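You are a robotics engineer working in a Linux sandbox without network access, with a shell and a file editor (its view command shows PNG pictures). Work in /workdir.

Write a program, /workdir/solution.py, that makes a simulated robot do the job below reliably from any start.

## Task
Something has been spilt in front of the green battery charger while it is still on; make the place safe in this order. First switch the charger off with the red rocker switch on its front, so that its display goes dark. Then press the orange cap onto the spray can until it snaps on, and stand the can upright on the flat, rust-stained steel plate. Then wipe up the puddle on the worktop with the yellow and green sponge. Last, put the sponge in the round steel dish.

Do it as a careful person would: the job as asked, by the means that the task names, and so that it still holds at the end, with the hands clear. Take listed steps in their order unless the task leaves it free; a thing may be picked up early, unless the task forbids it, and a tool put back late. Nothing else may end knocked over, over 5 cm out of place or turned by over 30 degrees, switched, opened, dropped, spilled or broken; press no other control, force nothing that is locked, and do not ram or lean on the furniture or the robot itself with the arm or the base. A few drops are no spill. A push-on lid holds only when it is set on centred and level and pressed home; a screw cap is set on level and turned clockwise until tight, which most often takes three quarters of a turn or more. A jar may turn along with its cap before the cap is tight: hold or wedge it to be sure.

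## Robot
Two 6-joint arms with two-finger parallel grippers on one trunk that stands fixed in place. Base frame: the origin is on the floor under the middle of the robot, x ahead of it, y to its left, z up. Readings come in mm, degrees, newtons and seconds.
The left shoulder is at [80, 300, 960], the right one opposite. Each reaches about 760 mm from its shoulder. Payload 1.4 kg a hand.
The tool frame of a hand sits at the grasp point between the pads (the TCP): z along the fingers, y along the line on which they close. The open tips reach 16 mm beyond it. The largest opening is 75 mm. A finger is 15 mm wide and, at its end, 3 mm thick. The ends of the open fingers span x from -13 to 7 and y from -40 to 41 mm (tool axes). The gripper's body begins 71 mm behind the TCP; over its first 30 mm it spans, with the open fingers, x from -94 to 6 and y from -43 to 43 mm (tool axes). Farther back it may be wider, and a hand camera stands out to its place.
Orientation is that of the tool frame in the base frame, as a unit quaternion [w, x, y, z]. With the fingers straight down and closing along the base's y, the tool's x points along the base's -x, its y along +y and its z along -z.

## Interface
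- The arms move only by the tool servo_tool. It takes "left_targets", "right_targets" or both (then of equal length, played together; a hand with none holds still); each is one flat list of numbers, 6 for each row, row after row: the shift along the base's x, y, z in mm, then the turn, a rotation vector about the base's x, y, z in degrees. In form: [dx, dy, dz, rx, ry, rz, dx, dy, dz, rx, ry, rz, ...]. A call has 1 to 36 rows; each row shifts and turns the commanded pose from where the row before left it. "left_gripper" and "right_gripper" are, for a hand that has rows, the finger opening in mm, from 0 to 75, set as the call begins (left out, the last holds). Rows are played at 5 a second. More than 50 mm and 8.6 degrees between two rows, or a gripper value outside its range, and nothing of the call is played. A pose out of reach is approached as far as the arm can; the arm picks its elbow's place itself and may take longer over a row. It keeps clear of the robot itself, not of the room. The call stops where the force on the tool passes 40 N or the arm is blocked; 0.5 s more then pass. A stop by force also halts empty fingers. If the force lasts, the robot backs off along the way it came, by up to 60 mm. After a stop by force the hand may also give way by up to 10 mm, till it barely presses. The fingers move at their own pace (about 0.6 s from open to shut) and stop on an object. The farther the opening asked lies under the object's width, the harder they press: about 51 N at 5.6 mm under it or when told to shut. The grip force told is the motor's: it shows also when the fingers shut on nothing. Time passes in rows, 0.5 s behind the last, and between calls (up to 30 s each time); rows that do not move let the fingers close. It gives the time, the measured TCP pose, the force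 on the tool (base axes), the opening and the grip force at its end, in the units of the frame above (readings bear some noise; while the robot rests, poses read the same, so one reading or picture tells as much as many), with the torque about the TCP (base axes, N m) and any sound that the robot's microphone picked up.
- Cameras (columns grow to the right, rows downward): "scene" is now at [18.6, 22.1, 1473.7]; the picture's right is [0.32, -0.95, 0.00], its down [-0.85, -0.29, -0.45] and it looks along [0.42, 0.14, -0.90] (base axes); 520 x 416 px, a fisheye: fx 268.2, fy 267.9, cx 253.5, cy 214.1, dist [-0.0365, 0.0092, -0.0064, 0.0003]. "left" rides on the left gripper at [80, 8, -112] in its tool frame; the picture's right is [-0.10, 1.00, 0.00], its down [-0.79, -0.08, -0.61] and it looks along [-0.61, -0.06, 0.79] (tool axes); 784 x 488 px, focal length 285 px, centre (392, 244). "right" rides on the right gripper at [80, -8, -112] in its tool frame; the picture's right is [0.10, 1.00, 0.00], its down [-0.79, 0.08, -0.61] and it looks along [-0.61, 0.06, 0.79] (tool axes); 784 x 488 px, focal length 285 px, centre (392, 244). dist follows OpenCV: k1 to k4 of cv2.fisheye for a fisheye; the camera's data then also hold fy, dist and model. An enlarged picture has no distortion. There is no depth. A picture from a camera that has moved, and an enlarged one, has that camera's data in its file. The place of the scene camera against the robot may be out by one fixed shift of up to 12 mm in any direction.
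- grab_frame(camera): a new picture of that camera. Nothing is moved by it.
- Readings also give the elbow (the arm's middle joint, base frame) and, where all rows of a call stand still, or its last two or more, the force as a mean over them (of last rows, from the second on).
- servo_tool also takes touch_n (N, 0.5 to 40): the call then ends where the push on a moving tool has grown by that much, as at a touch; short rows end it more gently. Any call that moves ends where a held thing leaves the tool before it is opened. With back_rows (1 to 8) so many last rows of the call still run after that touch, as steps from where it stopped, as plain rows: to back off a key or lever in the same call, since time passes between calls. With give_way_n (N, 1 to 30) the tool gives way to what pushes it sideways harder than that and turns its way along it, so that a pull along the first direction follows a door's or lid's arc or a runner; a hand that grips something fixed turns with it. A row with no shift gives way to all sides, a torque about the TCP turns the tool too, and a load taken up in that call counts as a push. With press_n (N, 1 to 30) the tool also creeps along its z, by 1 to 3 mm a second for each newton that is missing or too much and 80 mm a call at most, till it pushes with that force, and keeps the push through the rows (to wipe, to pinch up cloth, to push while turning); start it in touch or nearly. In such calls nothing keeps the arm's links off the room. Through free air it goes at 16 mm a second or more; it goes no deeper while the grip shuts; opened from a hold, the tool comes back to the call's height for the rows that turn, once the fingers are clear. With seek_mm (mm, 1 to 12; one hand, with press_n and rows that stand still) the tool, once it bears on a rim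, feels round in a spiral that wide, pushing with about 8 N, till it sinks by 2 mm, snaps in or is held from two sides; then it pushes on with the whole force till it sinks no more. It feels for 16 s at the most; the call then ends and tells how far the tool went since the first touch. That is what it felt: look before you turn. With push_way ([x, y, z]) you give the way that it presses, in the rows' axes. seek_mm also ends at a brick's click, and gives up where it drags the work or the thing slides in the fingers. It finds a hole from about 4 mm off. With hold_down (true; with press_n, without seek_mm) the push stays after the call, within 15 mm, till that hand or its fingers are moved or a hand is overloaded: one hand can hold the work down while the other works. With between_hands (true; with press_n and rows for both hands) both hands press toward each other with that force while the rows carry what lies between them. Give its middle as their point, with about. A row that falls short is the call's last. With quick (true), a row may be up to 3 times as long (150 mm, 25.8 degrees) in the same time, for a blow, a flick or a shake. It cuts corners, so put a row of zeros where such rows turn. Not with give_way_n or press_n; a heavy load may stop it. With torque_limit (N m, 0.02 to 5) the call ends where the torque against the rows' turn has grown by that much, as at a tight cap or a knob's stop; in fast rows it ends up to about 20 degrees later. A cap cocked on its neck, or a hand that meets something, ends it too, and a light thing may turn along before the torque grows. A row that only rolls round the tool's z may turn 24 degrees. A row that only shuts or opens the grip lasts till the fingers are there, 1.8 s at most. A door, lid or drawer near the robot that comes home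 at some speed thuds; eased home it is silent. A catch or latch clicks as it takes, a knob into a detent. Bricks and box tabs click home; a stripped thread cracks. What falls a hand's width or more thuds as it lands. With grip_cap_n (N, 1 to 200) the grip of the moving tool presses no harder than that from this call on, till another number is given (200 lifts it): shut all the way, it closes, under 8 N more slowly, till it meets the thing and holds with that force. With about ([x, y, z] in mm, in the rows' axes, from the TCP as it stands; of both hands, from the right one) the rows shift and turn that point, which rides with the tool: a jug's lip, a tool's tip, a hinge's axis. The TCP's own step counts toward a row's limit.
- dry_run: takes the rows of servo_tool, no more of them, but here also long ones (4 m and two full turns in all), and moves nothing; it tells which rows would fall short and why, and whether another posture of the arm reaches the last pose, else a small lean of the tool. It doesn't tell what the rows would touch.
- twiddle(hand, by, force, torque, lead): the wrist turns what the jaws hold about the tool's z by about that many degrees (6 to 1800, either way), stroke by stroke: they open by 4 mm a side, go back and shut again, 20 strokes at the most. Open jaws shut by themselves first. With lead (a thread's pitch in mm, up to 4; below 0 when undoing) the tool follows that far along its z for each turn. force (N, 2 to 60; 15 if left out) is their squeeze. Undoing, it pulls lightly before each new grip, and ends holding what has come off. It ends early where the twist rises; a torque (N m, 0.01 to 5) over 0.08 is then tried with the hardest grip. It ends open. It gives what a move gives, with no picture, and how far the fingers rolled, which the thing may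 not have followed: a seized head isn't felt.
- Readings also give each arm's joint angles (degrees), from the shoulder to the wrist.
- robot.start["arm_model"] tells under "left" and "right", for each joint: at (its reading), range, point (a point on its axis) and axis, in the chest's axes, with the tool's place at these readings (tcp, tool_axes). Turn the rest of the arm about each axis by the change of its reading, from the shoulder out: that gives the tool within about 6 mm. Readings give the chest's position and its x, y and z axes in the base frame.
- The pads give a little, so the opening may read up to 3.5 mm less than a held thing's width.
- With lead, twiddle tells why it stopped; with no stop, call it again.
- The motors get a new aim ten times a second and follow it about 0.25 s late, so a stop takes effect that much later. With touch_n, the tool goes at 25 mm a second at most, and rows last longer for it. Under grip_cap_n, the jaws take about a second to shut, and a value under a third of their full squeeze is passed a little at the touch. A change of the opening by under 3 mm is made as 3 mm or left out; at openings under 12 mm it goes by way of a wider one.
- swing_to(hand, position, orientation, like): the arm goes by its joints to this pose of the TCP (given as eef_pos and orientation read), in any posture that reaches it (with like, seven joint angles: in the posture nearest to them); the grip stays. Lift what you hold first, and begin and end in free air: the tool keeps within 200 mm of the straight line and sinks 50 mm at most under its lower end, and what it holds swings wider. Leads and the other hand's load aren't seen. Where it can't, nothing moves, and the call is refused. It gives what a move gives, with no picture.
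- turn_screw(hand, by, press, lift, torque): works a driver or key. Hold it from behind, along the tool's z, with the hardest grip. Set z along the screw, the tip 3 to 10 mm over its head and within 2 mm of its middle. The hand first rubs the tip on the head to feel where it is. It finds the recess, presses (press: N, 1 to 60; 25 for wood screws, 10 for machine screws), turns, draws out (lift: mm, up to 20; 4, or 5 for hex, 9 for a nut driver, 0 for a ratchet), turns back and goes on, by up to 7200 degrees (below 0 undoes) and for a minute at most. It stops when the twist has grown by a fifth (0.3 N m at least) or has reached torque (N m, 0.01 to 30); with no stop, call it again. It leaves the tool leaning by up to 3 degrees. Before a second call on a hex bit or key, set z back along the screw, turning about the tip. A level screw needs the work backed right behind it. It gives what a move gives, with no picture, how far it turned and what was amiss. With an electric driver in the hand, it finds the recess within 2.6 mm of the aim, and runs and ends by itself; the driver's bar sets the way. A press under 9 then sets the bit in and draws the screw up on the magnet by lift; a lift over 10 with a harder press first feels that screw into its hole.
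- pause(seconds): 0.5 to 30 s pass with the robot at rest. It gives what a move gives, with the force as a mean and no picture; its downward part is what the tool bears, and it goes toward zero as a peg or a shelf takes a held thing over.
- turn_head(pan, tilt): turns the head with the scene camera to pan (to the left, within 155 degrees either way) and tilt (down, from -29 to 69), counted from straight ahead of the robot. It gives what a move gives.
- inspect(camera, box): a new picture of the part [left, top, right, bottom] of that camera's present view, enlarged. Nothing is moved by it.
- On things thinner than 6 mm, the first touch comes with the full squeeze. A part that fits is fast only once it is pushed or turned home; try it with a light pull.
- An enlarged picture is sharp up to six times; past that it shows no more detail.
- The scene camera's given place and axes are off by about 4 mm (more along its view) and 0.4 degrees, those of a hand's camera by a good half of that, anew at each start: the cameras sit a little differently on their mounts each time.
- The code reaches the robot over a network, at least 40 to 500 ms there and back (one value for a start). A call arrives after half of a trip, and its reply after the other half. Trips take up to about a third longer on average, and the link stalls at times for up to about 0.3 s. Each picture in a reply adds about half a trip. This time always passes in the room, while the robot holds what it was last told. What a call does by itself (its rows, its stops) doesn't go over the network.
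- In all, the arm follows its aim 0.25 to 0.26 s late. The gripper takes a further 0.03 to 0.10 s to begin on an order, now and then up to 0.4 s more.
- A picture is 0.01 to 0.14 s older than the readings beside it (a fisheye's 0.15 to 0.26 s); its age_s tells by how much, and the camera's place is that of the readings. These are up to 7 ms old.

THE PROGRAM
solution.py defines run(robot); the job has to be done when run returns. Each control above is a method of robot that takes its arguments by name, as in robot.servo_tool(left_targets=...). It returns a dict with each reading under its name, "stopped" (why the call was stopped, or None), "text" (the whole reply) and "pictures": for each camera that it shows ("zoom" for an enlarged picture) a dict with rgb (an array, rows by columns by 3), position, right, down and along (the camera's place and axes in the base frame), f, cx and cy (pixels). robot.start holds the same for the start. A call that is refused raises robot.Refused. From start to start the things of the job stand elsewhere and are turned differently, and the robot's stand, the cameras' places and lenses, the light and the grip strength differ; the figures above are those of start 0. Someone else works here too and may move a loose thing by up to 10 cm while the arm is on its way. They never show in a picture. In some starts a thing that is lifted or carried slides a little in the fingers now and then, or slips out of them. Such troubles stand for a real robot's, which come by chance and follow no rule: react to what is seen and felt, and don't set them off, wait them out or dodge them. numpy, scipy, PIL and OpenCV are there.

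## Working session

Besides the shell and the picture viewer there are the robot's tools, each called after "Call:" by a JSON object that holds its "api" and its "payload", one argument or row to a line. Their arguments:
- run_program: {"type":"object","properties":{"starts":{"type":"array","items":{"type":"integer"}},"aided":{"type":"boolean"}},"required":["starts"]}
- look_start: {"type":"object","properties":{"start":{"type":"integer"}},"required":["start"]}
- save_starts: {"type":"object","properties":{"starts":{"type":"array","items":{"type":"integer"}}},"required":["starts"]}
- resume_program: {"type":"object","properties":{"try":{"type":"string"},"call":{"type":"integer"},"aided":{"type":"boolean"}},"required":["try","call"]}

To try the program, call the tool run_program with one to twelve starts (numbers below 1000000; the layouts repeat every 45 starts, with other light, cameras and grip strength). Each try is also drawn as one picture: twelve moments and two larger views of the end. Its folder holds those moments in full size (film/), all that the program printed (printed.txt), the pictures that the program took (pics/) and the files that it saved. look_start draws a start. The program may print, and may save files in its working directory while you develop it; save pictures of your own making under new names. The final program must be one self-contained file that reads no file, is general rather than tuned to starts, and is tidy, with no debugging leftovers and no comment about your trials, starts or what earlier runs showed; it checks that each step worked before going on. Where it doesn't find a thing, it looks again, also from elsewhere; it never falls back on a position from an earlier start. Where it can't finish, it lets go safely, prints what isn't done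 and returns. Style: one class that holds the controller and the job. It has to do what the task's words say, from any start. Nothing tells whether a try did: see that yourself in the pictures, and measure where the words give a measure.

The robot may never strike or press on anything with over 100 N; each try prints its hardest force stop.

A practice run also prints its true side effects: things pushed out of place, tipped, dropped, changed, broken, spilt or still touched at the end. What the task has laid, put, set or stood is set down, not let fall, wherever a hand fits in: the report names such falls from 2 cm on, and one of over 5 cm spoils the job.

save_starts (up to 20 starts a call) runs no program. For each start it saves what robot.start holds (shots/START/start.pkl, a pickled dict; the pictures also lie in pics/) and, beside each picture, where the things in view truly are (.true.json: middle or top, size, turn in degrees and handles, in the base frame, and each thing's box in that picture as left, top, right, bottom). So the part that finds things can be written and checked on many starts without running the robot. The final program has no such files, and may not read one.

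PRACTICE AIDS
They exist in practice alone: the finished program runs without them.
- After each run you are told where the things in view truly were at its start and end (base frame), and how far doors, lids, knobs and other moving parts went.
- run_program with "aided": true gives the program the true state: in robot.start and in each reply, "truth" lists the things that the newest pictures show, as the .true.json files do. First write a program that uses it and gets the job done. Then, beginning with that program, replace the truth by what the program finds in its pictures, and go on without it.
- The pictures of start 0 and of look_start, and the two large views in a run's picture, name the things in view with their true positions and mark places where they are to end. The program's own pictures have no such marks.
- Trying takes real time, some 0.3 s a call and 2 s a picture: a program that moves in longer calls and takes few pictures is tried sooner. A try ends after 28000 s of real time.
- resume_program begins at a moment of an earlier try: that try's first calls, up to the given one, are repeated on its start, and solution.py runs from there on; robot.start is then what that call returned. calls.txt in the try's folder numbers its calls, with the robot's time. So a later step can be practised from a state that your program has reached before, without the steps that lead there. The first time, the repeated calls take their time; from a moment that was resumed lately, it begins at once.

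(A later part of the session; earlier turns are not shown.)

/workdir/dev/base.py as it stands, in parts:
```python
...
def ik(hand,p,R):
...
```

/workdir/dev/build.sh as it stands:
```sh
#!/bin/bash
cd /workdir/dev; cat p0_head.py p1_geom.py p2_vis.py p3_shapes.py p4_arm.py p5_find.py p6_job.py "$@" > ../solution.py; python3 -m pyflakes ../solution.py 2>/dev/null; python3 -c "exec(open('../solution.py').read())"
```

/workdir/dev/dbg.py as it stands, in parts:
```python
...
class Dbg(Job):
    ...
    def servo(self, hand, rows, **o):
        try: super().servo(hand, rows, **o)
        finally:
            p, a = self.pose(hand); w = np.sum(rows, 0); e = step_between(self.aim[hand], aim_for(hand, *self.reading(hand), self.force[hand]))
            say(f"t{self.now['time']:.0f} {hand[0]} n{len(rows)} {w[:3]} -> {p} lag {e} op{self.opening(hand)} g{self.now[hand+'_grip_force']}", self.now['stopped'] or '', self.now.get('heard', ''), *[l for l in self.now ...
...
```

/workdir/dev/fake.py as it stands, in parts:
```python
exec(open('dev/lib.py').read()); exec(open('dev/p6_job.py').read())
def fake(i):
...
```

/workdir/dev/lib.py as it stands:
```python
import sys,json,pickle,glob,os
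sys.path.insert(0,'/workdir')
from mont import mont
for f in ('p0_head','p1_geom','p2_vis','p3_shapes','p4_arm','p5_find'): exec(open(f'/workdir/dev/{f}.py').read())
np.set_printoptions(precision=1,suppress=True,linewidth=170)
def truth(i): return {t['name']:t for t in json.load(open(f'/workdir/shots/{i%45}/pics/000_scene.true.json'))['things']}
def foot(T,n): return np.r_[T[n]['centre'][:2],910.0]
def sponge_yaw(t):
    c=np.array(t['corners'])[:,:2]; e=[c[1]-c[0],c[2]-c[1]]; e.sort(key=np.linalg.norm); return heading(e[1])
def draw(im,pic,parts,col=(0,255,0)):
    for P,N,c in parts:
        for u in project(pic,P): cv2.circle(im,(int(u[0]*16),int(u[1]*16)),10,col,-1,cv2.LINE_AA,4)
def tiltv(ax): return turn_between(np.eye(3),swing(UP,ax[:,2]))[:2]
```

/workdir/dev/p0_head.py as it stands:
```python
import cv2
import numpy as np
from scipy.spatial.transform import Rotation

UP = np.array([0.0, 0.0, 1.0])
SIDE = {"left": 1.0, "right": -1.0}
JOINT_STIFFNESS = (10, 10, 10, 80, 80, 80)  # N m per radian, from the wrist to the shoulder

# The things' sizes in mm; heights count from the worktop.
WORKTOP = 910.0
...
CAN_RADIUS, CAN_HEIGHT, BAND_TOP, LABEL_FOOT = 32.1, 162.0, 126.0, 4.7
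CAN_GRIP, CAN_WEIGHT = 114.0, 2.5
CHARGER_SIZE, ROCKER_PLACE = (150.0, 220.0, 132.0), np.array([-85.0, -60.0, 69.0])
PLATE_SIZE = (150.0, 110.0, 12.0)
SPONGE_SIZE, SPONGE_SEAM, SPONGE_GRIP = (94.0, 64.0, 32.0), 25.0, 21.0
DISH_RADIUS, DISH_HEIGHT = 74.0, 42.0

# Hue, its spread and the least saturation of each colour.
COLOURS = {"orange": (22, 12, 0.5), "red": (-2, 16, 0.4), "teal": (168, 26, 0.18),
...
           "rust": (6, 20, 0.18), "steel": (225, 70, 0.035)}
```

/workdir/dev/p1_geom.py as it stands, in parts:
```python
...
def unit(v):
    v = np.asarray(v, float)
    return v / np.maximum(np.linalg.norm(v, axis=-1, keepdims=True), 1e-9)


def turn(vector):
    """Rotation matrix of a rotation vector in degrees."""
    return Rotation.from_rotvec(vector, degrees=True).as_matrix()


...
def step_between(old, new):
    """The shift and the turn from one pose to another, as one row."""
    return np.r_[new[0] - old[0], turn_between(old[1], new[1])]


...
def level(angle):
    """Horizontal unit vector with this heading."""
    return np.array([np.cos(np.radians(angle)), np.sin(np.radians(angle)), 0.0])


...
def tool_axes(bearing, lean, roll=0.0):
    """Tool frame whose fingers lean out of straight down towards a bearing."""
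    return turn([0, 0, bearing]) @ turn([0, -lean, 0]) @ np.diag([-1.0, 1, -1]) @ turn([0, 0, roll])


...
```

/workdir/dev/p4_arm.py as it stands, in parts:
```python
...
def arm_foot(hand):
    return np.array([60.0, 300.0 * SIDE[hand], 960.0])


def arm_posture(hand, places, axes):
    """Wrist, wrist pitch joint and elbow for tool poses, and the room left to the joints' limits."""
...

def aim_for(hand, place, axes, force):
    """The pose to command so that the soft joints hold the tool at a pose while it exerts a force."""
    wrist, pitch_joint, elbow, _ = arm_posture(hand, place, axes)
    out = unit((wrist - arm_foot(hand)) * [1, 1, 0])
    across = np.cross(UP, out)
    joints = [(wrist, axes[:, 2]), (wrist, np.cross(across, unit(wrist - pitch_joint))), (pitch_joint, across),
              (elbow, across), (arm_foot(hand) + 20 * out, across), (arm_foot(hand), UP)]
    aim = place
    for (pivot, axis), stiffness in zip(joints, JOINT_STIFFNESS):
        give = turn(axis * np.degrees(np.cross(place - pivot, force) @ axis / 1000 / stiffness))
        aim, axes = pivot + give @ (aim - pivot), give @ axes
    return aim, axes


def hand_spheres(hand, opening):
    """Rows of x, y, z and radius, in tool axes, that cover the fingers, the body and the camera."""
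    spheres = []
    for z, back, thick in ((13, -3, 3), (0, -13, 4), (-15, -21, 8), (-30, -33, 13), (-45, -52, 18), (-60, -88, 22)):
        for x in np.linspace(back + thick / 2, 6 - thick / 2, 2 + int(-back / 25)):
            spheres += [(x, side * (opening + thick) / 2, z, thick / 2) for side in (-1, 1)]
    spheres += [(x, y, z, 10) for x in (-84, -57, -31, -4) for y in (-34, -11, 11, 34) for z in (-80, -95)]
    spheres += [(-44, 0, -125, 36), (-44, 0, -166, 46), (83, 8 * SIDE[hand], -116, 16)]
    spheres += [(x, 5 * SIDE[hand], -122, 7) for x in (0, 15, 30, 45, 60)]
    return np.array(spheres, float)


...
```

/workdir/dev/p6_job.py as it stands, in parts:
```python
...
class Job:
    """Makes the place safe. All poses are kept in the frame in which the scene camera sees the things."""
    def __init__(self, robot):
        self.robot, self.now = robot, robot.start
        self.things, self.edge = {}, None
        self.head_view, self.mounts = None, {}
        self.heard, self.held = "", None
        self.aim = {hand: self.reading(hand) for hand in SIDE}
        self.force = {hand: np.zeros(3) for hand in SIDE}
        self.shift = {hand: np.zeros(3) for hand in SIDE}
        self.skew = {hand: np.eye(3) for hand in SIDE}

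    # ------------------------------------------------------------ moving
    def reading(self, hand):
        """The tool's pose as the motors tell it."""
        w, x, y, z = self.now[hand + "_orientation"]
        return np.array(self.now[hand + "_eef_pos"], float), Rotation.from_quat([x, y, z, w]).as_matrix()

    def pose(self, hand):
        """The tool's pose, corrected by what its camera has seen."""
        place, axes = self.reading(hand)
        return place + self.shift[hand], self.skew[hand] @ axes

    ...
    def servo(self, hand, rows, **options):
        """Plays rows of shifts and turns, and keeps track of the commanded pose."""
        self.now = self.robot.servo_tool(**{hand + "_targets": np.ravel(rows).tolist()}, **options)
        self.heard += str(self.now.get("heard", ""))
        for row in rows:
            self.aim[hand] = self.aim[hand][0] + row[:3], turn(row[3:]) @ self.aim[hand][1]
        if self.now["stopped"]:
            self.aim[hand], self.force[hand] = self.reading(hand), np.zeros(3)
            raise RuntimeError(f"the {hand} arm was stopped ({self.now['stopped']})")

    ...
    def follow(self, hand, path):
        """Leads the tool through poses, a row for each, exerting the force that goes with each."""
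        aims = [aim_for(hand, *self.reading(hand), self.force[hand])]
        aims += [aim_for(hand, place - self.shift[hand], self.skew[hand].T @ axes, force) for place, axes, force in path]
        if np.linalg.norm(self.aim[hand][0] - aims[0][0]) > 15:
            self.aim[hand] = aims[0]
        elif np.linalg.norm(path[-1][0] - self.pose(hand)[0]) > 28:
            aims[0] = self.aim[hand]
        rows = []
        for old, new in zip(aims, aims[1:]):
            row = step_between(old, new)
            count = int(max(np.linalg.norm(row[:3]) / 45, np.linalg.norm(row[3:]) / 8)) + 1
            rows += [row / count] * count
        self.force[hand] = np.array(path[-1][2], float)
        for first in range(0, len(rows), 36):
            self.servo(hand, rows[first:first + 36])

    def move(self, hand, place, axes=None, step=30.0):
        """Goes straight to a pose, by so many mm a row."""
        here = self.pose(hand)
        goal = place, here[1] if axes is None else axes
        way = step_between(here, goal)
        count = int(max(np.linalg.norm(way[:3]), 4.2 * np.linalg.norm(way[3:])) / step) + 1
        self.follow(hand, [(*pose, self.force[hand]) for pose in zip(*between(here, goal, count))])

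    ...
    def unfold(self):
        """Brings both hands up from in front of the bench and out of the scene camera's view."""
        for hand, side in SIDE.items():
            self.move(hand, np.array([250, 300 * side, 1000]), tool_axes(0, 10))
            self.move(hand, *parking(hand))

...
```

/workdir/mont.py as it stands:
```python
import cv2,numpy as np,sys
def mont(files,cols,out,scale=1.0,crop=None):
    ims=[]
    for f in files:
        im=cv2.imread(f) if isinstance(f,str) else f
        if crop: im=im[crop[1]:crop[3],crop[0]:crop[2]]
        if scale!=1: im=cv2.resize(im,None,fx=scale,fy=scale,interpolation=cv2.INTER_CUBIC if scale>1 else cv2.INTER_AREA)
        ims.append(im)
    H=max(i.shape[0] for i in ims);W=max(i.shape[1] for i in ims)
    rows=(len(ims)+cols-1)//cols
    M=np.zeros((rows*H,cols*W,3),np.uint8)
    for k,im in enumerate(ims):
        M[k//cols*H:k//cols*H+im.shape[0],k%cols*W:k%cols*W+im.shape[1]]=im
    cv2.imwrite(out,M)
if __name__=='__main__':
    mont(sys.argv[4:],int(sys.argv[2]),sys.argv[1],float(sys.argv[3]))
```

```bash
cd /workdir/runs/016_start0; tail -n +11 log.txt | sed 's/  */ /g' | cut -c1-200; tail -1 calls.txt; python3 ../../mont.py ../../v/m1.png 4 0.5 snap*.jpg
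```

```text
 shift [-1.1 -3.9 0.7] skew [ 0.2 -1.7 -0. ]
t149 r n5 [ 1.8 7.1 -29.6] -> [ 513.5 -207.7 928.4] lag [ 1.9 -0.4 -3.6 0.5 0.2 0.3] op74.9 g0.1 
t150 r n1 [-1.9 0.4 3.6] -> [ 511.8 -206.8 928.5] lag [ 2.1 0. -7.2 0.8 0.7 0.5] op74.9 g0.0 
t150 r n1 [-0.2 -0.5 3.5] -> [ 512.1 -206.6 931.6] lag [ 2.5 0.7 -7.6 0.8 0.8 0.7] op74.9 g0.1 
t152 r n5 [0. 0. 0.] -> [ 512.9 -206.6 935.2] lag [0. 0. 0. 0. 0. 0.] op40.8 g7.4 stopped in row 2 (right hand): the held thing left the tool; the commanded pose is now the measured one 
121 151.9 s servo_tool
```

View /workdir/v/m1.png

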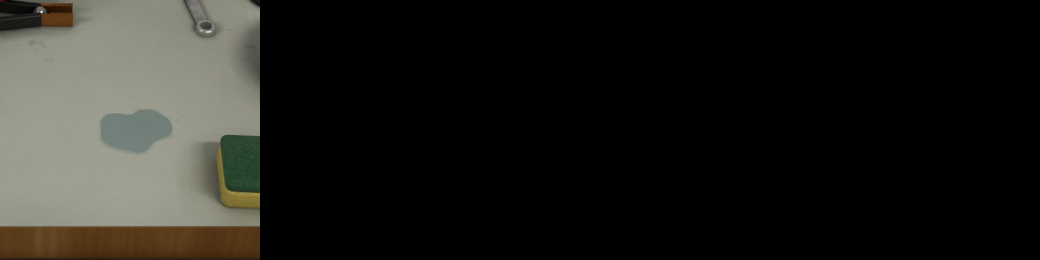

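```bash
cd /workdir; python3 - <<'E'
s=open('dev/p6_job.py').read()
s=s.replace('''np.zeros(3)
            raise RuntimeError(f"the {hand} arm was stopped ({self.now['stopped']})")
''','''np.zeros(3)
            if np.any(rows):
                raise RuntimeError(f"the {hand} arm was stopped ({self.now['stopped']})")
''')
open('dev/p6_job.py','w').write(s)
E
dev/build.sh dbg.py e5.py
```

```text
(no output)
```

Call:
{"api": "resume_program", "payload": {
  "try": "013_start0",
  "call": 104
}}

```text
start 0: the program ran to its end; ended at 195 s after 39 calls; force stops 0; side effects: sponge is still touched; picture: runs/017_start0/film.png
truly, at the start (base frame, mm): charger switch middle [669.0, 180.0, 979.0], turned to 12.0 degrees (shut -12.0, open 12.0); brake cleaner can middle [546.0, 249.0, 991.0], turned -34.0 degrees; steel plate middle [570.0, 365.0, 916.0], turned 0.0 degrees; sponge middle [512.0, -203.0, 926.0]; steel parts dish middle [664.0, -301.0, 931.0], turned -100.0 degrees; lid middle [550.0, 140.0, 933.0], turned -90.0 degrees; eighth drawer middle [660.0, -505.0, 757.0], slid to 0.0 (shut 0.0, open 420.0)
truly, at the end (base frame, mm): charger switch middle [669.0, 180.0, 977.0], turned to -12.0 degrees (shut -12.0, open 12.0); brake cleaner can middle [564.0, 367.0, 1003.0], turned -22.0 degrees; steel plate middle [570.0, 365.0, 916.0], turned 0.0 degrees; sponge middle [586.0, -223.0, 984.0]; steel parts dish middle [664.0, -301.0, 931.0], turned -100.0 degrees; 13 mm wrench middle [816.0, -160.0, 914.0], turned 10.0 degrees; air hose middle [841.0, -325.0, 916.0]; black charger clamp middle [755.0, 33.0, 919.0], turned 180.0 degrees; red charger clamp middle [787.0, 54.0, 937.0], turned -162.0 degrees; seventh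 drawer middle [660.0, 49.0, 757.0], slid to 0.0 (shut 0.0, open 420.0); lid middle [564.0, 367.0, 1075.0], turned -92.0 degrees; eighth drawer middle [660.0, -505.0, 757.0], slid to 0.0 (shut 0.0, open 420.0); mower battery middle [950.0, -40.0, 983.0], turned -90.0 degrees; test button middle [999.0, -308.0, 1018.0], slid to -0.0 (shut 0.0, open 2.0); light button middle [999.0, -356.0, 1018.0], slid to -0.0 (shut 0.0, open 2.0); socket case lid middle [621.0, 634.0, 920.0], turned to -0.0 degrees (shut 180.0, open 0.0)
truly, parts that move: charger switch turns from -12 (shut) to 12 (open) degrees: 12 at the start, -12 to 12 on the way, -12 at the end; eighth drawer slides from 0 (shut) to 420 (open) mm: 0 at the start, 0 to 0 on the way, 0 at the end; socket case lid turns from 180 (shut) to 0 (open) degrees: -0 at the start, -0 to -0 on the way, -0 at the end; seventh drawer slides from 0 (shut) to 420 (open) mm: 0 at the start, 0 to 0 on the way, 0 at the end; test button slides from 0 (shut) to 2 (open) mm: -0 at the start, -0 to -0 on the way, -0 at the end; light button slides from 0 (shut) to 2 (open) mm: -0 at the start, -0 to -0 on the way, -0 at the end
```

```bash
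cd /workdir/runs/017_start0; tail -n +14 log.txt | sed 's/  */ /g' | cut -c1-200; tail -1 calls.txt; python3 ../../mont.py ../../v/m1.png 4 0.5 snap*.jpg
```

```text
t151 r n5 [0. 0. 0.] -> [ 511.8 -206.6 934.8] lag [0. 0. 0. 0. 0. 0.] op40.8 g6.3 stopped in row 2 (right hand): the held thing left the tool; the commanded pose is now the measured one 
t152 r n4 [ 0. 0. 30.] -> [ 511.3 -207. 962.1] lag [-0.5 -0.4 -2.7 0. 0.3 -0.2] op41.1 g7.5 
t157 r n22 [ 41.6 192.7 -10. ] -> [552.9 -14.9 958.4] lag [-0.5 -1. 3.6 0.2 -0.3 0.1] op41.1 g7.4 
t158 r n1 [ 0.5 1. -3.6] -> [553.2 -14.6 953.6] lag [-0.7 -1.7 2.4 0.1 -0.4 0. ] op41.1 g7.2 
t162 r n14 [ 21.3 -77.5 -33.8] -> [580.5 -75.9 932.2] lag [ 0.1 3.1 -1.5 0.3 0.1 -0.1] op41.1 g7.9 
t165 r n14 [ 36.2 -62.4 46.2] -> [ 609.4 -152.2 951.2] lag [ -2.1 0.6 -12.4 -0.1 1.2 -0.2] op41.1 g7.6 
t166 r n3 [-28.9 -73.7 30. ] -> [ 585.4 -225.6 990.7] lag [ 2.8 0.9 -2.9 -0.2 0.3 -0.3] op41.1 g7.7 
w1 []
t171 r n19 [-29.2 212.6 -38.8] -> [550.4 -16.6 956.3] lag [-3. -2.7 1.5 -0.2 0.1 0. ] op41.1 g7.4 
t172 r n1 [ 3. 2.7 -1.5] -> [553.9 -14.2 955.3] lag [-2.5 -3. 2. -0.2 0.2 0.1] op41.1 g7.5 
t176 r n14 [ 13.7 -90.2 -49.7] -> [581.2 -78.7 929.6] lag [-0. -0. -5.2 -0.3 0.7 -0.5] op41.1 g8.7 
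t179 r n14 [ 42.1 -51. 61.7] -> [ 610.7 -153. 953.5] lag [ -1.5 -0.6 -11.8 -0.3 1.1 -0.3] op41.1 g7.2 
t180 r n3 [-28.9 -73.7 30. ] -> [ 585.1 -225.3 991.8] lag [ 1.8 0.8 -3.5 0. -0.1 -0.3] op41.1 g8.2 
w2 []
t185 r n19 [-29.9 212.2 -40.5] -> [550.8 -16.5 957. ] lag [-2.6 -2.6 2.2 0. 0.1 0.1] op41.1 g7.7 
t186 r n1 [ 2.6 2.6 -2.2] -> [553.8 -14.5 955.6] lag [-2.2 -3.2 3. 0.1 0.2 0.2] op41.1 g7.7 
t190 r n14 [ 14. -90.4 -48.7] -> [579.5 -80.8 929.6] lag [-1.7 -1.8 -5.4 -0.2 0.7 -0.4] op41.1 g8.3 
t193 r n14 [ 42.1 -51.1 61.7] -> [ 609.5 -153.3 954.9] lag [ -2.6 -0.6 -10.7 -0.2 1.1 -0.3] op41.1 g8.0 
t194 r n3 [-28.9 -73.7 30. ] -> [ 585.1 -227.2 991.9] lag [ 1.9 -0.8 -3.7 -0. -0. -0.3] op41.1 g7.5 
w3 []
143 194.5 s inspect
```

View /workdir/v/m1.png

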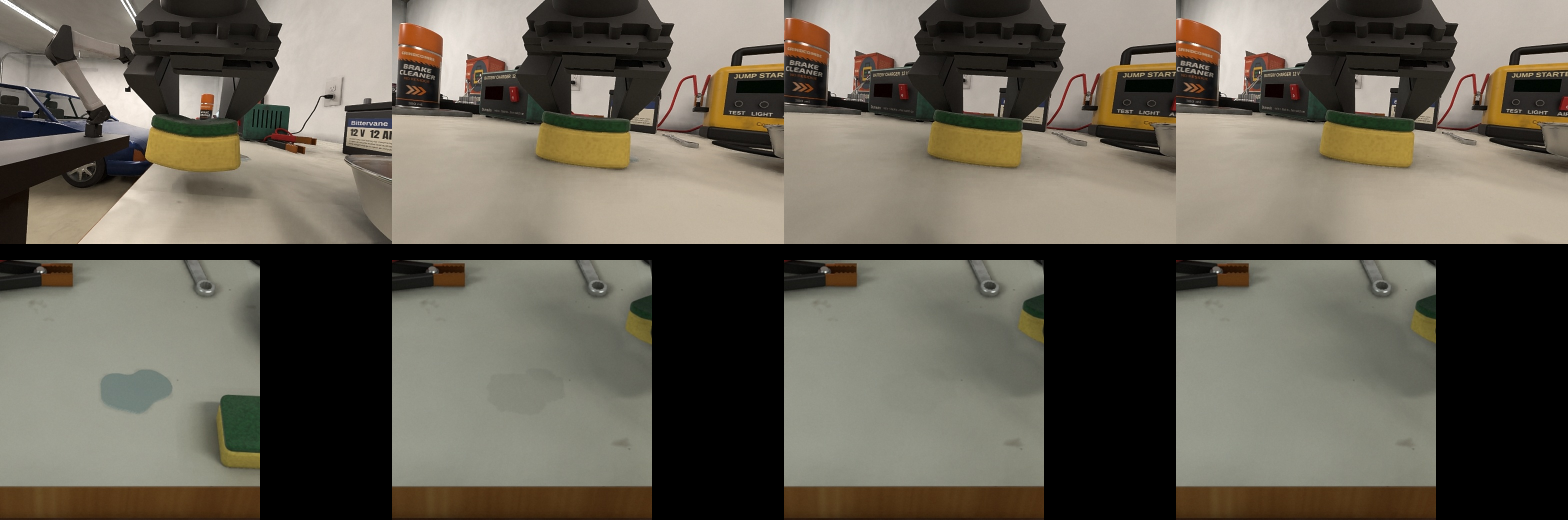

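```bash
cd /workdir; cat > dev/e6.py <<'E'
def run(robot):
    j = Job(robot); j.unfold(); D = []
    rng = np.random.default_rng(1)
    goal = {h: (np.array([480, 250 * SIDE[h], 1150.]), tool_axes(0, 58)) for h in SIDE}
    for h in SIDE: j.move(h, *goal[h])
    for k in range(40):
        o = {}
        for h in SIDE:
            s = rng.choice([0.15, 0.4, 1])
            if k % 4 == 0: new = (goal[h][0] + rng.uniform(-1, 1, 3) * [90, 80, 30], turn(rng.uniform(-1, 1, 3) * [8, 8, 25]) @ goal[h][1])
            else: new = (j.aim[h][0] + rng.uniform(-20, 20, 3) * s, turn(rng.uniform(-3, 3, 3) * s) @ j.aim[h][1])
            o[h] = step_between(j.aim[h], new); j.aim[h] = new
        n = int(max(max(np.linalg.norm(v[:3]), 4.2 * np.linalg.norm(v[3:])) for v in o.values()) / 20) + 1
        j.now = robot.servo_tool(**{h + '_targets': np.tile(o[h] / n, n).tolist() for h in SIDE})
        D.append({h: (j.aim[h], j.reading(h), j.now[h + '_joint angles'], j.now['stopped']) for h in SIDE})
    import pickle; pickle.dump(D, open('d.pkl', 'wb'))
E
dev/build.sh e6.py
```

```text
(no output)
```

Call:
{"api": "run_program", "payload": {
  "starts": [1,12,30],
  "aided": true
}}

```text
start 1: the program ran to its end; ended at 63 s after 46 calls; force stops 0; side effects: sponge was laid on the spill, not wiped over it; picture: runs/018_start1/film.png
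truly, at the start (base frame, mm): charger switch middle [669.0, 180.0, 979.0], turned to 12.0 degrees (shut -12.0, open 12.0); brake cleaner can middle [560.0, 242.0, 991.0], turned 26.0 degrees; steel plate middle [540.0, 380.0, 916.0], turned -1.0 degrees; sponge middle [510.0, -319.0, 926.0]; steel parts dish middle [660.0, -280.0, 931.0], turned -90.0 degrees; lid middle [550.0, 140.0, 933.0], turned -90.0 degrees; battery charger middle [750.0, 240.0, 997.0], turned -90.0 degrees; seventh drawer middle [660.0, 49.0, 757.0], slid to 0.0 (shut 0.0, open 420.0); red charger lead middle [767.0, 187.0, 921.0]; black charger lead middle [780.0, 236.0, 915.0]; socket case lid middle [621.0, 634.0, 920.0], turned to -0.0 degrees (shut 180.0, open 0.0); sixth drawer middle [660.0, 580.0, 757.0], slid to 0.0 (shut 0.0, open 420.0); eighth drawer middle [660.0, -505.0, 757.0], slid to 0.0 (shut 0.0, open 420.0); black charger clamp middle [755.0, 33.0, 919.0], turned 180.0 degrees
truly, at the end (base frame, mm): charger switch middle [669.0, 180.0, 979.0], turned to 12.0 degrees (shut -12.0, open 12.0); brake cleaner can middle [560.0, 242.0, 991.0], turned 26.0 degrees; steel plate middle [540.0, 380.0, 916.0], turned -1.0 degrees; sponge middle [510.0, -319.0, 926.0]; steel parts dish middle [660.0, -280.0, 931.0], turned -90.0 degrees; lid middle [550.0, 140.0, 933.0], turned -90.0 degrees; battery charger middle [750.0, 240.0, 997.0], turned -90.0 degrees; red charger lead middle [767.0, 187.0, 921.0]; black charger lead middle [780.0, 236.0, 915.0]; 13 mm wrench middle [816.0, -160.0, 914.0], turned 10.0 degrees; red charger clamp middle [785.0, 52.0, 937.0], turned -167.0 degrees; black charger clamp middle [755.0, 33.0, 919.0], turned 180.0 degrees; air hose middle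 [841.0, -325.0, 916.0]; socket case lid middle [621.0, 634.0, 920.0], turned to -0.0 degrees (shut 180.0, open 0.0); air chuck middle [775.0, -492.0, 919.0], turned -180.0 degrees
truly, parts that move: charger switch turns from -12 (shut) to 12 (open) degrees: 12 at the start, 12 to 12 on the way, 12 at the end; seventh drawer slides from 0 (shut) to 420 (open) mm: 0 at the start, 0 to 0 on the way, 0 at the end; socket case lid turns from 180 (shut) to 0 (open) degrees: -0 at the start, -0 to -0 on the way, -0 at the end; sixth drawer slides from 0 (shut) to 420 (open) mm: 0 at the start, 0 to 0 on the way, 0 at the end; eighth drawer slides from 0 (shut) to 420 (open) mm: 0 at the start, 0 to 0 on the way, 0 at the end

start 12: the program ran to its end; ended at 61 s after 46 calls; force stops 0; side effects: sponge was laid on the spill, not wiped over it; picture: runs/018_start12/film.png
truly, at the start (base frame, mm): charger switch middle [669.0, 230.0, 979.0], turned to 12.0 degrees (shut -12.0, open 12.0); brake cleaner can middle [511.0, 286.0, 991.0], turned -48.0 degrees; steel plate middle [570.0, 415.0, 916.0], turned 0.0 degrees; sponge middle [506.0, -172.0, 926.0]; steel parts dish middle [665.0, -269.0, 931.0], turned -77.0 degrees; lid middle [550.0, 190.0, 933.0], turned -90.0 degrees; eighth drawer middle [660.0, -455.0, 757.0], slid to 0.0 (shut 0.0, open 420.0); air chuck middle [775.0, -442.0, 919.0], turned -180.0 degrees; seventh drawer middle [660.0, 99.0, 757.0], slid to 0.0 (shut 0.0, open 420.0); air hose middle [841.0, -275.0, 916.0]
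truly, at the end (base frame, mm): charger switch middle [669.0, 230.0, 979.0], turned to 12.0 degrees (shut -12.0, open 12.0); brake cleaner can middle [511.0, 286.0, 991.0], turned -48.0 degrees; steel plate middle [570.0, 415.0, 916.0], turned 0.0 degrees; sponge middle [506.0, -172.0, 926.0]; steel parts dish middle [665.0, -269.0, 931.0], turned -77.0 degrees; lid middle [550.0, 190.0, 933.0], turned -90.0 degrees; battery charger middle [750.0, 290.0, 997.0], turned -90.0 degrees; red charger lead middle [767.0, 237.0, 921.0]; black charger lead middle [780.0, 286.0, 915.0]; black charger clamp middle [755.0, 83.0, 919.0], turned 180.0 degrees; red charger clamp middle [785.0, 102.0, 937.0], turned -167.0 degrees; 13 mm wrench middle [816.0, -110.0, 914.0], turned 10.0 degrees; air hose middle [841.0, -275.0, 916.0]; air chuck middle [775.0, -442.0, 919.0], turned -180.0 degrees; seventh drawer middle [660.0, 99.0, 757.0], slid to 0.0 (shut 0.0, open 420.0)
truly, parts that move: charger switch turns from -12 (shut) to 12 (open) degrees: 12 at the start, 12 to 12 on the way, 12 at the end; eighth drawer slides from 0 (shut) to 420 (open) mm: 0 at the start, 0 to 0 on the way, 0 at the end; seventh drawer slides from 0 (shut) to 420 (open) mm: 0 at the start, 0 to 0 on the way, 0 at the end; socket case lid turns from 180 (shut) to 0 (open) degrees: -0 at the start, -0 to -0 on the way, -0 at the end

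start 30: the program ran to its end; ended at 72 s after 46 calls; force stops 0; side effects: sponge was laid on the spill, not wiped over it; picture: runs/018_start30/film.png
truly, at the start (base frame, mm): charger switch middle [669.0, 180.0, 979.0], turned to 12.0 degrees (shut -12.0, open 12.0); brake cleaner can middle [588.0, 236.0, 991.0], turned 153.0 degrees; steel plate middle [550.0, 369.0, 916.0], turned -5.0 degrees; sponge middle [519.0, -221.0, 926.0]; steel parts dish middle [660.0, -280.0, 931.0], turned -90.0 degrees; lid middle [550.0, 140.0, 933.0], turned -90.0 degrees; battery charger middle [750.0, 240.0, 997.0], turned -90.0 degrees; seventh drawer middle [660.0, 49.0, 757.0], slid to 0.0 (shut 0.0, open 420.0); red charger lead middle [767.0, 187.0, 921.0]; black charger lead middle [780.0, 236.0, 915.0]; socket case lid middle [621.0, 634.0, 920.0], turned to -0.0 degrees (shut 180.0, open 0.0); sixth drawer middle [660.0, 580.0, 757.0], slid to 0.0 (shut 0.0, open 420.0); eighth drawer middle [660.0, -505.0, 757.0], slid to 0.0 (shut 0.0, open 420.0); black charger clamp middle [755.0, 33.0, 919.0], turned 180.0 degrees
truly, at the end (base frame, mm): charger switch middle [669.0, 180.0, 979.0], turned to 12.0 degrees (shut -12.0, open 12.0); brake cleaner can middle [588.0, 236.0, 991.0], turned 153.0 degrees; steel plate middle [550.0, 369.0, 916.0], turned -5.0 degrees; sponge middle [519.0, -221.0, 926.0]; steel parts dish middle [660.0, -280.0, 931.0], turned -90.0 degrees; lid middle [550.0, 140.0, 933.0], turned -90.0 degrees; battery charger middle [750.0, 240.0, 997.0], turned -90.0 degrees; red charger lead middle [767.0, 187.0, 921.0]; black charger lead middle [780.0, 236.0, 915.0]; 13 mm wrench middle [816.0, -160.0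, 914.0], turned 10.0 degrees; red charger clamp middle [785.0, 52.0, 937.0], turned -167.0 degrees; black charger clamp middle [755.0, 33.0, 919.0], turned 180.0 degrees; air hose middle [841.0, -325.0, 916.0]; socket case lid middle [621.0, 634.0, 920.0], turned to -0.0 degrees (shut 180.0, open 0.0); air chuck middle [775.0, -492.0, 919.0], turned -180.0 degrees; seventh drawer middle [660.0, 49.0, 757.0], slid to 0.0 (shut 0.0, open 420.0)
truly, parts that move: charger switch turns from -12 (shut) to 12 (open) degrees: 12 at the start, 12 to 12 on the way, 12 at the end; seventh drawer slides from 0 (shut) to 420 (open) mm: 0 at the start, 0 to 0 on the way, 0 at the end; socket case lid turns from 180 (shut) to 0 (open) degrees: -0 at the start, -0 to -0 on the way, -0 at the end; sixth drawer slides from 0 (shut) to 420 (open) mm: 0 at the start, 0 to 0 on the way, 0 at the end; eighth drawer slides from 0 (shut) to 420 (open) mm: 0 at the start, 0 to 0 on the way, 0 at the end
```

```bash
cd /workdir; cat > dev/an12.py <<'E'
exec(open('dev/lib.py').read())
import importlib.util; sp=importlib.util.spec_from_file_location('b','dev/base.py'); b=importlib.util.module_from_spec(sp); sp.loader.exec_module(b)
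np.set_printoptions(precision=2,suppress=True,linewidth=170)
for d in sorted(glob.glob('runs/018_start*')):
    D=pickle.load(open(d+'/d.pkl','rb'))
    for h in SIDE:
        qa=np.array([b.ik(h,*x[h][0])['q'] for x in D]); q=np.array([b.ik(h,*x[h][1])['q'] for x in D])
        lag=(qa-q)[1:]; dq=np.diff(q,axis=0); s=d[9:]+h[0]
        for k in range(6):
            u=lag[dq[:,k]>0.4,k]; v=lag[dq[:,k]<-0.4,k]
            s+=f' | {u.mean():.2f}±{u.std():.2f} {v.mean():.2f}±{v.std():.2f}'
        print(s); print('    max', np.abs(lag).max(0))
E
python3 dev/an12.py
```

```text
start1l | 0.30±0.09 -0.07±0.12 | 0.25±0.19 -0.72±0.28 | 0.61±0.31 -0.50±0.49 | 0.39±0.46 -0.41±0.34 | 0.35±0.20 -0.45±0.21 | 0.33±0.11 -0.27±0.12
    max [0.47 1.54 1.23 1.14 0.87 0.57]
start1r | 0.27±0.12 -0.09±0.14 | 0.59±0.22 -0.46±0.33 | 0.37±0.40 -0.92±0.32 | 0.85±0.37 -0.29±0.44 | 0.24±0.23 -0.38±0.20 | 0.48±0.20 -0.28±0.12
    max [0.57 1.09 1.57 1.31 0.76 0.82]
start12l | 0.27±0.11 -0.05±0.09 | 0.73±0.17 -0.36±0.25 | 0.06±0.39 -0.78±0.42 | 0.42±0.39 -0.33±0.29 | 0.32±0.12 -0.23±0.17 | 0.34±0.13 -0.18±0.10
    max [0.43 0.95 1.41 0.91 0.69 0.67]
start12r | 0.29±0.10 -0.16±0.18 | 0.28±0.32 -0.69±0.33 | 0.58±0.37 -0.37±0.43 | 0.53±0.34 -0.45±0.41 | 0.22±0.23 -0.40±0.18 | 0.23±0.20 -0.31±0.18
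    max [0.53 1.26 1.24 1.15 0.6  0.6 ]
start30l | 0.34±0.11 -0.06±0.13 | 0.24±0.20 -0.93±0.31 | 0.92±0.50 -0.11±0.55 | 0.28±0.40 -0.63±0.38 | 0.41±0.23 -0.44±0.26 | 0.19±0.07 -0.26±0.17
    max [0.59 1.73 1.91 1.37 0.91 0.59]
start30r | 0.35±0.08 0.03±0.10 | 0.32±0.26 -0.70±0.36 | 0.43±0.25 -0.33±0.48 | 0.50±0.40 -0.29±0.14 | 0.11±0.20 -0.55±0.16 | 0.31±0.17 -0.21±0.16
    max [0.49 1.11 1.24 1.37 0.74 0.66]
```

```bash
cd /workdir; python3 - <<'E'
s=open('dev/p4_arm.py').read()
a=s.index('def aim_for('); b=s.index('def hand_spheres(')
s=s[:a]+'''def arm_joints(hand, place, axes):
    """A point on each joint's axis and the axes, from the wrist to the shoulder."""
    wrist, pitch_joint, elbow, _ = arm_posture(hand, place, axes)
    out = unit((wrist - arm_foot(hand)) * [1, 1, 0])
    across = np.cross(UP, out)
    return (np.array([wrist, wrist, pitch_joint, elbow, arm_foot(hand) + 20 * out, arm_foot(hand)]),
            np.array([axes[:, 2], np.cross(across, unit(wrist - pitch_joint)), across, across, across, UP]))


def joint_turns(hand, old, new):
    """About how many degrees each joint turns between two near poses."""
    pivots, lines = arm_joints(hand, *old)
    rates = np.c_[np.radians(np.cross(lines, old[0] - pivots)), lines]
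    return np.linalg.lstsq(rates.T, step_between(old, new), rcond=1e-3)[0]


def aim_for(hand, place, axes, force, senses):
    """The pose to command so that the soft joints, turning in these senses, hold a pose while it exerts a force."""
    pivots, lines = arm_joints(hand, place, axes)
    torques = np.sum(np.cross(place - pivots, force) * lines, 1) / 1000
    for pivot, line, lead in zip(pivots, lines, np.degrees(torques / JOINT_STIFFNESS) + senses * JOINT_LAG):
        place, axes = pivot + turn(lead * line) @ (place - pivot), turn(lead * line) @ axes
    return place, axes


'''+s[b:]
open('dev/p4_arm.py','w').write(s)
s=open('dev/p0_head.py').read()
s=s.replace('''JOINT_STIFFNESS = (10, 10, 10, 80, 80, 80)  # N m per radian, from the wrist to the shoulder
''','''
# From the wrist to the shoulder: N m per radian, and the degrees by which friction makes a joint trail.
JOINT_STIFFNESS = np.array([10, 10, 10, 80, 80, 80])
JOINT_LAG = np.array([0.25, 0.3, 0.4, 0.5, 0.5, 0.18])
''')
open('dev/p0_head.py','w').write(s)
s=open('dev/p6_job.py').read()
a=s.index('        aims = [aim_for(hand, *self.reading(hand)'); b=s.index('        if np.linalg.norm(self.aim[hand][0] - aims')
s=s[:a]+'''        old = self.reading(hand)
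        aims = [aim_for(hand, *old, self.force[hand], self.senses[hand])]
        for place, axes, force in path:
            new = place - self.shift[hand], self.skew[hand].T @ axes
            turns = joint_turns(hand, old, new)
            self.senses[hand] = np.where(np.abs(turns) > 0.12, np.sign(turns), self.senses[hand])
            aims.append(aim_for(hand, *new, force, self.senses[hand]))
            old = new
'''+s[b:]
s=s.replace('''        self.shift = {hand''','''        self.senses = {hand: np.zeros(6) for hand in SIDE}
        self.shift = {hand''')
s=s.replace("self.aim[hand], self.force[hand] = self.reading(hand), np.zeros(3)","self.aim[hand], self.force[hand], self.senses[hand] = self.reading(hand), np.zeros(3), np.zeros(6)")
open('dev/p6_job.py','w').write(s)
s=open('dev/dbg.py').read()
s=s.replace("self.force[hand]))","self.force[hand], self.senses[hand]))")
open('dev/dbg.py','w').write(s)
E
cat > dev/e6.py <<'E'
def run(robot):
    global JOINT_LAG
    j = Job(robot); j.unfold(); h = 'left'; L0 = JOINT_LAG.copy()
    goal = np.array([520, 250, 1150.]), tool_axes(0, 58)
    for gain in (0, 1, 0.6):
        JOINT_LAG = L0 * gain
        rng = np.random.default_rng(1); E = []
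        j.move(h, *goal)
        for k in range(14):
            here = j.pose(h)
            new = (goal[0] + rng.uniform(-1, 1, 3) * [70, 70, 25], turn(rng.uniform(-1, 1, 3) * [3, 3, 15]) @ goal[1]) if k % 2 == 0 else (here[0] + 18 * [level(30), -UP, level(0)][k // 2 % 3], here[1])
            e = []
            for _ in range(3):
                j.move(h, *new, 15); e.append(np.linalg.norm(j.pose(h)[0] - new[0]))
            E.append(e)
        E = np.array(E); print(gain, 'long', np.sqrt((E[::2] ** 2).mean(0)).round(1), E[::2, 0].max().round(1), 'short', np.sqrt((E[1::2] ** 2).mean(0)).round(1), E[1::2, 0].max().round(1), 'best', E.min(1).mean().round(1))
E
dev/build.sh e6.py
```

```text
(no output)
```

Call:
{"api": "run_program", "payload": {
  "starts": [30],
  "aided": true
}}

```text
start 30: the program ran to its end; ended at 172 s after 133 calls; force stops 0; side effects: sponge was laid on the spill, not wiped over it; picture: runs/019_start30/film.png
truly, at the start (base frame, mm): charger switch middle [669.0, 180.0, 979.0], turned to 12.0 degrees (shut -12.0, open 12.0); brake cleaner can middle [588.0, 236.0, 991.0], turned 153.0 degrees; steel plate middle [550.0, 369.0, 916.0], turned -5.0 degrees; sponge middle [519.0, -221.0, 926.0]; steel parts dish middle [660.0, -280.0, 931.0], turned -90.0 degrees; lid middle [550.0, 140.0, 933.0], turned -90.0 degrees; battery charger middle [750.0, 240.0, 997.0], turned -90.0 degrees; seventh drawer middle [660.0, 49.0, 757.0], slid to 0.0 (shut 0.0, open 420.0); red charger lead middle [767.0, 187.0, 921.0]; black charger lead middle [780.0, 236.0, 915.0]; socket case lid middle [621.0, 634.0, 920.0], turned to -0.0 degrees (shut 180.0, open 0.0); sixth drawer middle [660.0, 580.0, 757.0], slid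 to 0.0 (shut 0.0, open 420.0); eighth drawer middle [660.0, -505.0, 757.0], slid to 0.0 (shut 0.0, open 420.0); black charger clamp middle [755.0, 33.0, 919.0], turned 180.0 degrees
truly, at the end (base frame, mm): charger switch middle [669.0, 180.0, 979.0], turned to 12.0 degrees (shut -12.0, open 12.0); brake cleaner can middle [588.0, 236.0, 991.0], turned 153.0 degrees; steel plate middle [550.0, 369.0, 916.0], turned -5.0 degrees; sponge middle [519.0, -221.0, 926.0]; steel parts dish middle [660.0, -280.0, 931.0], turned -90.0 degrees; lid middle [550.0, 140.0, 933.0], turned -90.0 degrees; battery charger middle [750.0, 240.0, 997.0], turned -90.0 degrees; red charger lead middle [767.0, 187.0, 921.0]; black charger lead middle [780.0, 236.0, 915.0]; black charger clamp middle [755.0, 33.0, 919.0], turned 180.0 degrees; red charger clamp middle [785.0, 52.0, 937.0], turned -167.0 degrees
truly, parts that move: charger switch turns from -12 (shut) to 12 (open) degrees: 12 at the start, 12 to 12 on the way, 12 at the end; seventh drawer slides from 0 (shut) to 420 (open) mm: 0 at the start, 0 to 0 on the way, 0 at the end; socket case lid turns from 180 (shut) to 0 (open) degrees: -0 at the start, -0 to -0 on the way, -0 at the end; sixth drawer slides from 0 (shut) to 420 (open) mm: 0 at the start, 0 to 0 on the way, 0 at the end; eighth drawer slides from 0 (shut) to 420 (open) mm: 0 at the start, 0 to 0 on the way, 0 at the end
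0 long [4.2 0.9 1.6] 8.1 short [7.3 2.3 1.7] 11.2 best 1.2
1 long [1.8 1.5 3. ] 2.8 short [2.5 2.  1.6] 4.7 best 0.8
0.6 long [2.  1.1 1.9] 3.5 short [4.9 2.  1.6] 10.2 best 1.0
```

```bash
cd /workdir; ls; ls dev; wc -l dev/p*.py; cat dev/build.sh; cat dev/p0_head.py dev/p1_geom.py
```

```text
dev
mont.py
pics
runs
shots
solution.py
start0
tab.py
tab2.py
v
an1.py
an10.py
an11.py
an12.py
an2.py
an3.py
an4.py
an5.py
an6.py
an7.py
an8.py
an9.py
base.py
build.sh
dbg.py
e1.py
e2.py
e3.py
e4.py
e5.py
e6.py
fake.py
lib.py
p0_head.py
p1_geom.py
p2_vis.py
p3_shapes.py
p4_arm.py
p5_find.py
p6_job.py
soft.py
   26 dev/p0_head.py
   66 dev/p1_geom.py
  191 dev/p2_vis.py
   10 dev/p3_shapes.py
  117 dev/p4_arm.py
  123 dev/p5_find.py
  435 dev/p6_job.py
  968 total
#!/bin/bash
cd /workdir/dev; cat p0_head.py p1_geom.py p2_vis.py p3_shapes.py p4_arm.py p5_find.py p6_job.py "$@" > ../solution.py; python3 -m pyflakes ../solution.py 2>/dev/null; python3 -c "exec(open('../solution.py').read())"
import cv2
import numpy as np
from scipy.spatial.transform import Rotation

UP = np.array([0.0, 0.0, 1.0])
SIDE = {"left": 1.0, "right": -1.0}

# From the wrist to the shoulder: N m per radian, and the degrees by which friction makes a joint trail.
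JOINT_STIFFNESS = np.array([10, 10, 10, 80, 80, 80])
JOINT_LAG = np.array([0.25, 0.3, 0.4, 0.5, 0.5, 0.18])

# The things' sizes in mm; heights count from the worktop.
WORKTOP = 910.0
CAP_RADIUS, CAP_HEIGHT, CAP_GRIP, CAP_SEAT = 32.0, 45.5, 29.0, 131.0
CAN_RADIUS, CAN_HEIGHT, BAND_TOP, LABEL_FOOT = 32.1, 162.0, 126.0, 4.7
CAN_GRIP, CAN_WEIGHT = 114.0, 2.5
CHARGER_SIZE, ROCKER_PLACE = (150.0, 220.0, 132.0), np.array([-85.0, -60.0, 69.0])
PLATE_SIZE = (150.0, 110.0, 12.0)
SPONGE_SIZE, SPONGE_SEAM, SPONGE_GRIP = (94.0, 64.0, 32.0), 25.0, 21.0
DISH_RADIUS, DISH_HEIGHT = 74.0, 42.0

# Hue, its spread and the least saturation of each colour.
COLOURS = {"orange": (22, 12, 0.5), "red": (-2, 16, 0.4), "teal": (168, 26, 0.18),
           "green": (132, 42, 0.055), "yellow": (51, 16, 0.33), "wood": (29, 16, 0.45),
           "rust": (6, 20, 0.18), "steel": (225, 70, 0.035)}

# ---------------------------------------------------------------- geometry

def unit(v):
    v = np.asarray(v, float)
    return v / np.maximum(np.linalg.norm(v, axis=-1, keepdims=True), 1e-9)


def turn(vector):
    """Rotation matrix of a rotation vector in degrees."""
    return Rotation.from_rotvec(vector, degrees=True).as_matrix()


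def turn_between(old, new):
    """Rotation vector, in degrees, that takes one set of axes to another."""
    return Rotation.from_matrix(new @ old.T).as_rotvec(degrees=True)


def step_between(old, new):
    """The shift and the turn from one pose to another, as one row."""
    return np.r_[new[0] - old[0], turn_between(old[1], new[1])]


def swing(old, new):
    """The least rotation that takes one direction to another."""
    axis = np.cross(unit(old), unit(new))
    return turn(unit(axis) * np.degrees(np.arctan2(np.linalg.norm(axis), unit(old) @ unit(new))))


def heading(v):
    return float(np.degrees(np.arctan2(v[1], v[0])))


def level(angle):
    """Horizontal unit vector with this heading."""
    return np.array([np.cos(np.radians(angle)), np.sin(np.radians(angle)), 0.0])


def wrap(angle, period=360.0):
    return (angle + period / 2) % period - period / 2


def apart(a, b):
    """Horizontal distance."""
    return float(np.hypot(a[0] - b[0], a[1] - b[1]))


def tool_axes(bearing, lean, roll=0.0):
    """Tool frame whose fingers lean out of straight down towards a bearing."""
    return turn([0, 0, bearing]) @ turn([0, -lean, 0]) @ np.diag([-1.0, 1, -1]) @ turn([0, 0, roll])


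def ring(radius, height, count=48):
    angle = np.arange(count) * 2 * np.pi / count
    return np.c_[radius * np.cos(angle), radius * np.sin(angle), np.full(count, float(height))]


def rounded_rectangle(length, width, corner, height):
    arc = ring(corner, height, 24)
    middle = np.sign(ring(1, 0, 24) @ turn([0, 0, 1]).T) * [length / 2 - corner, width / 2 - corner, 0]
    return arc + middle


def grid(*ranges):
    return np.stack(np.meshgrid(*ranges, indexing="ij"), -1).reshape(-1, len(ranges)).astype(float)
```

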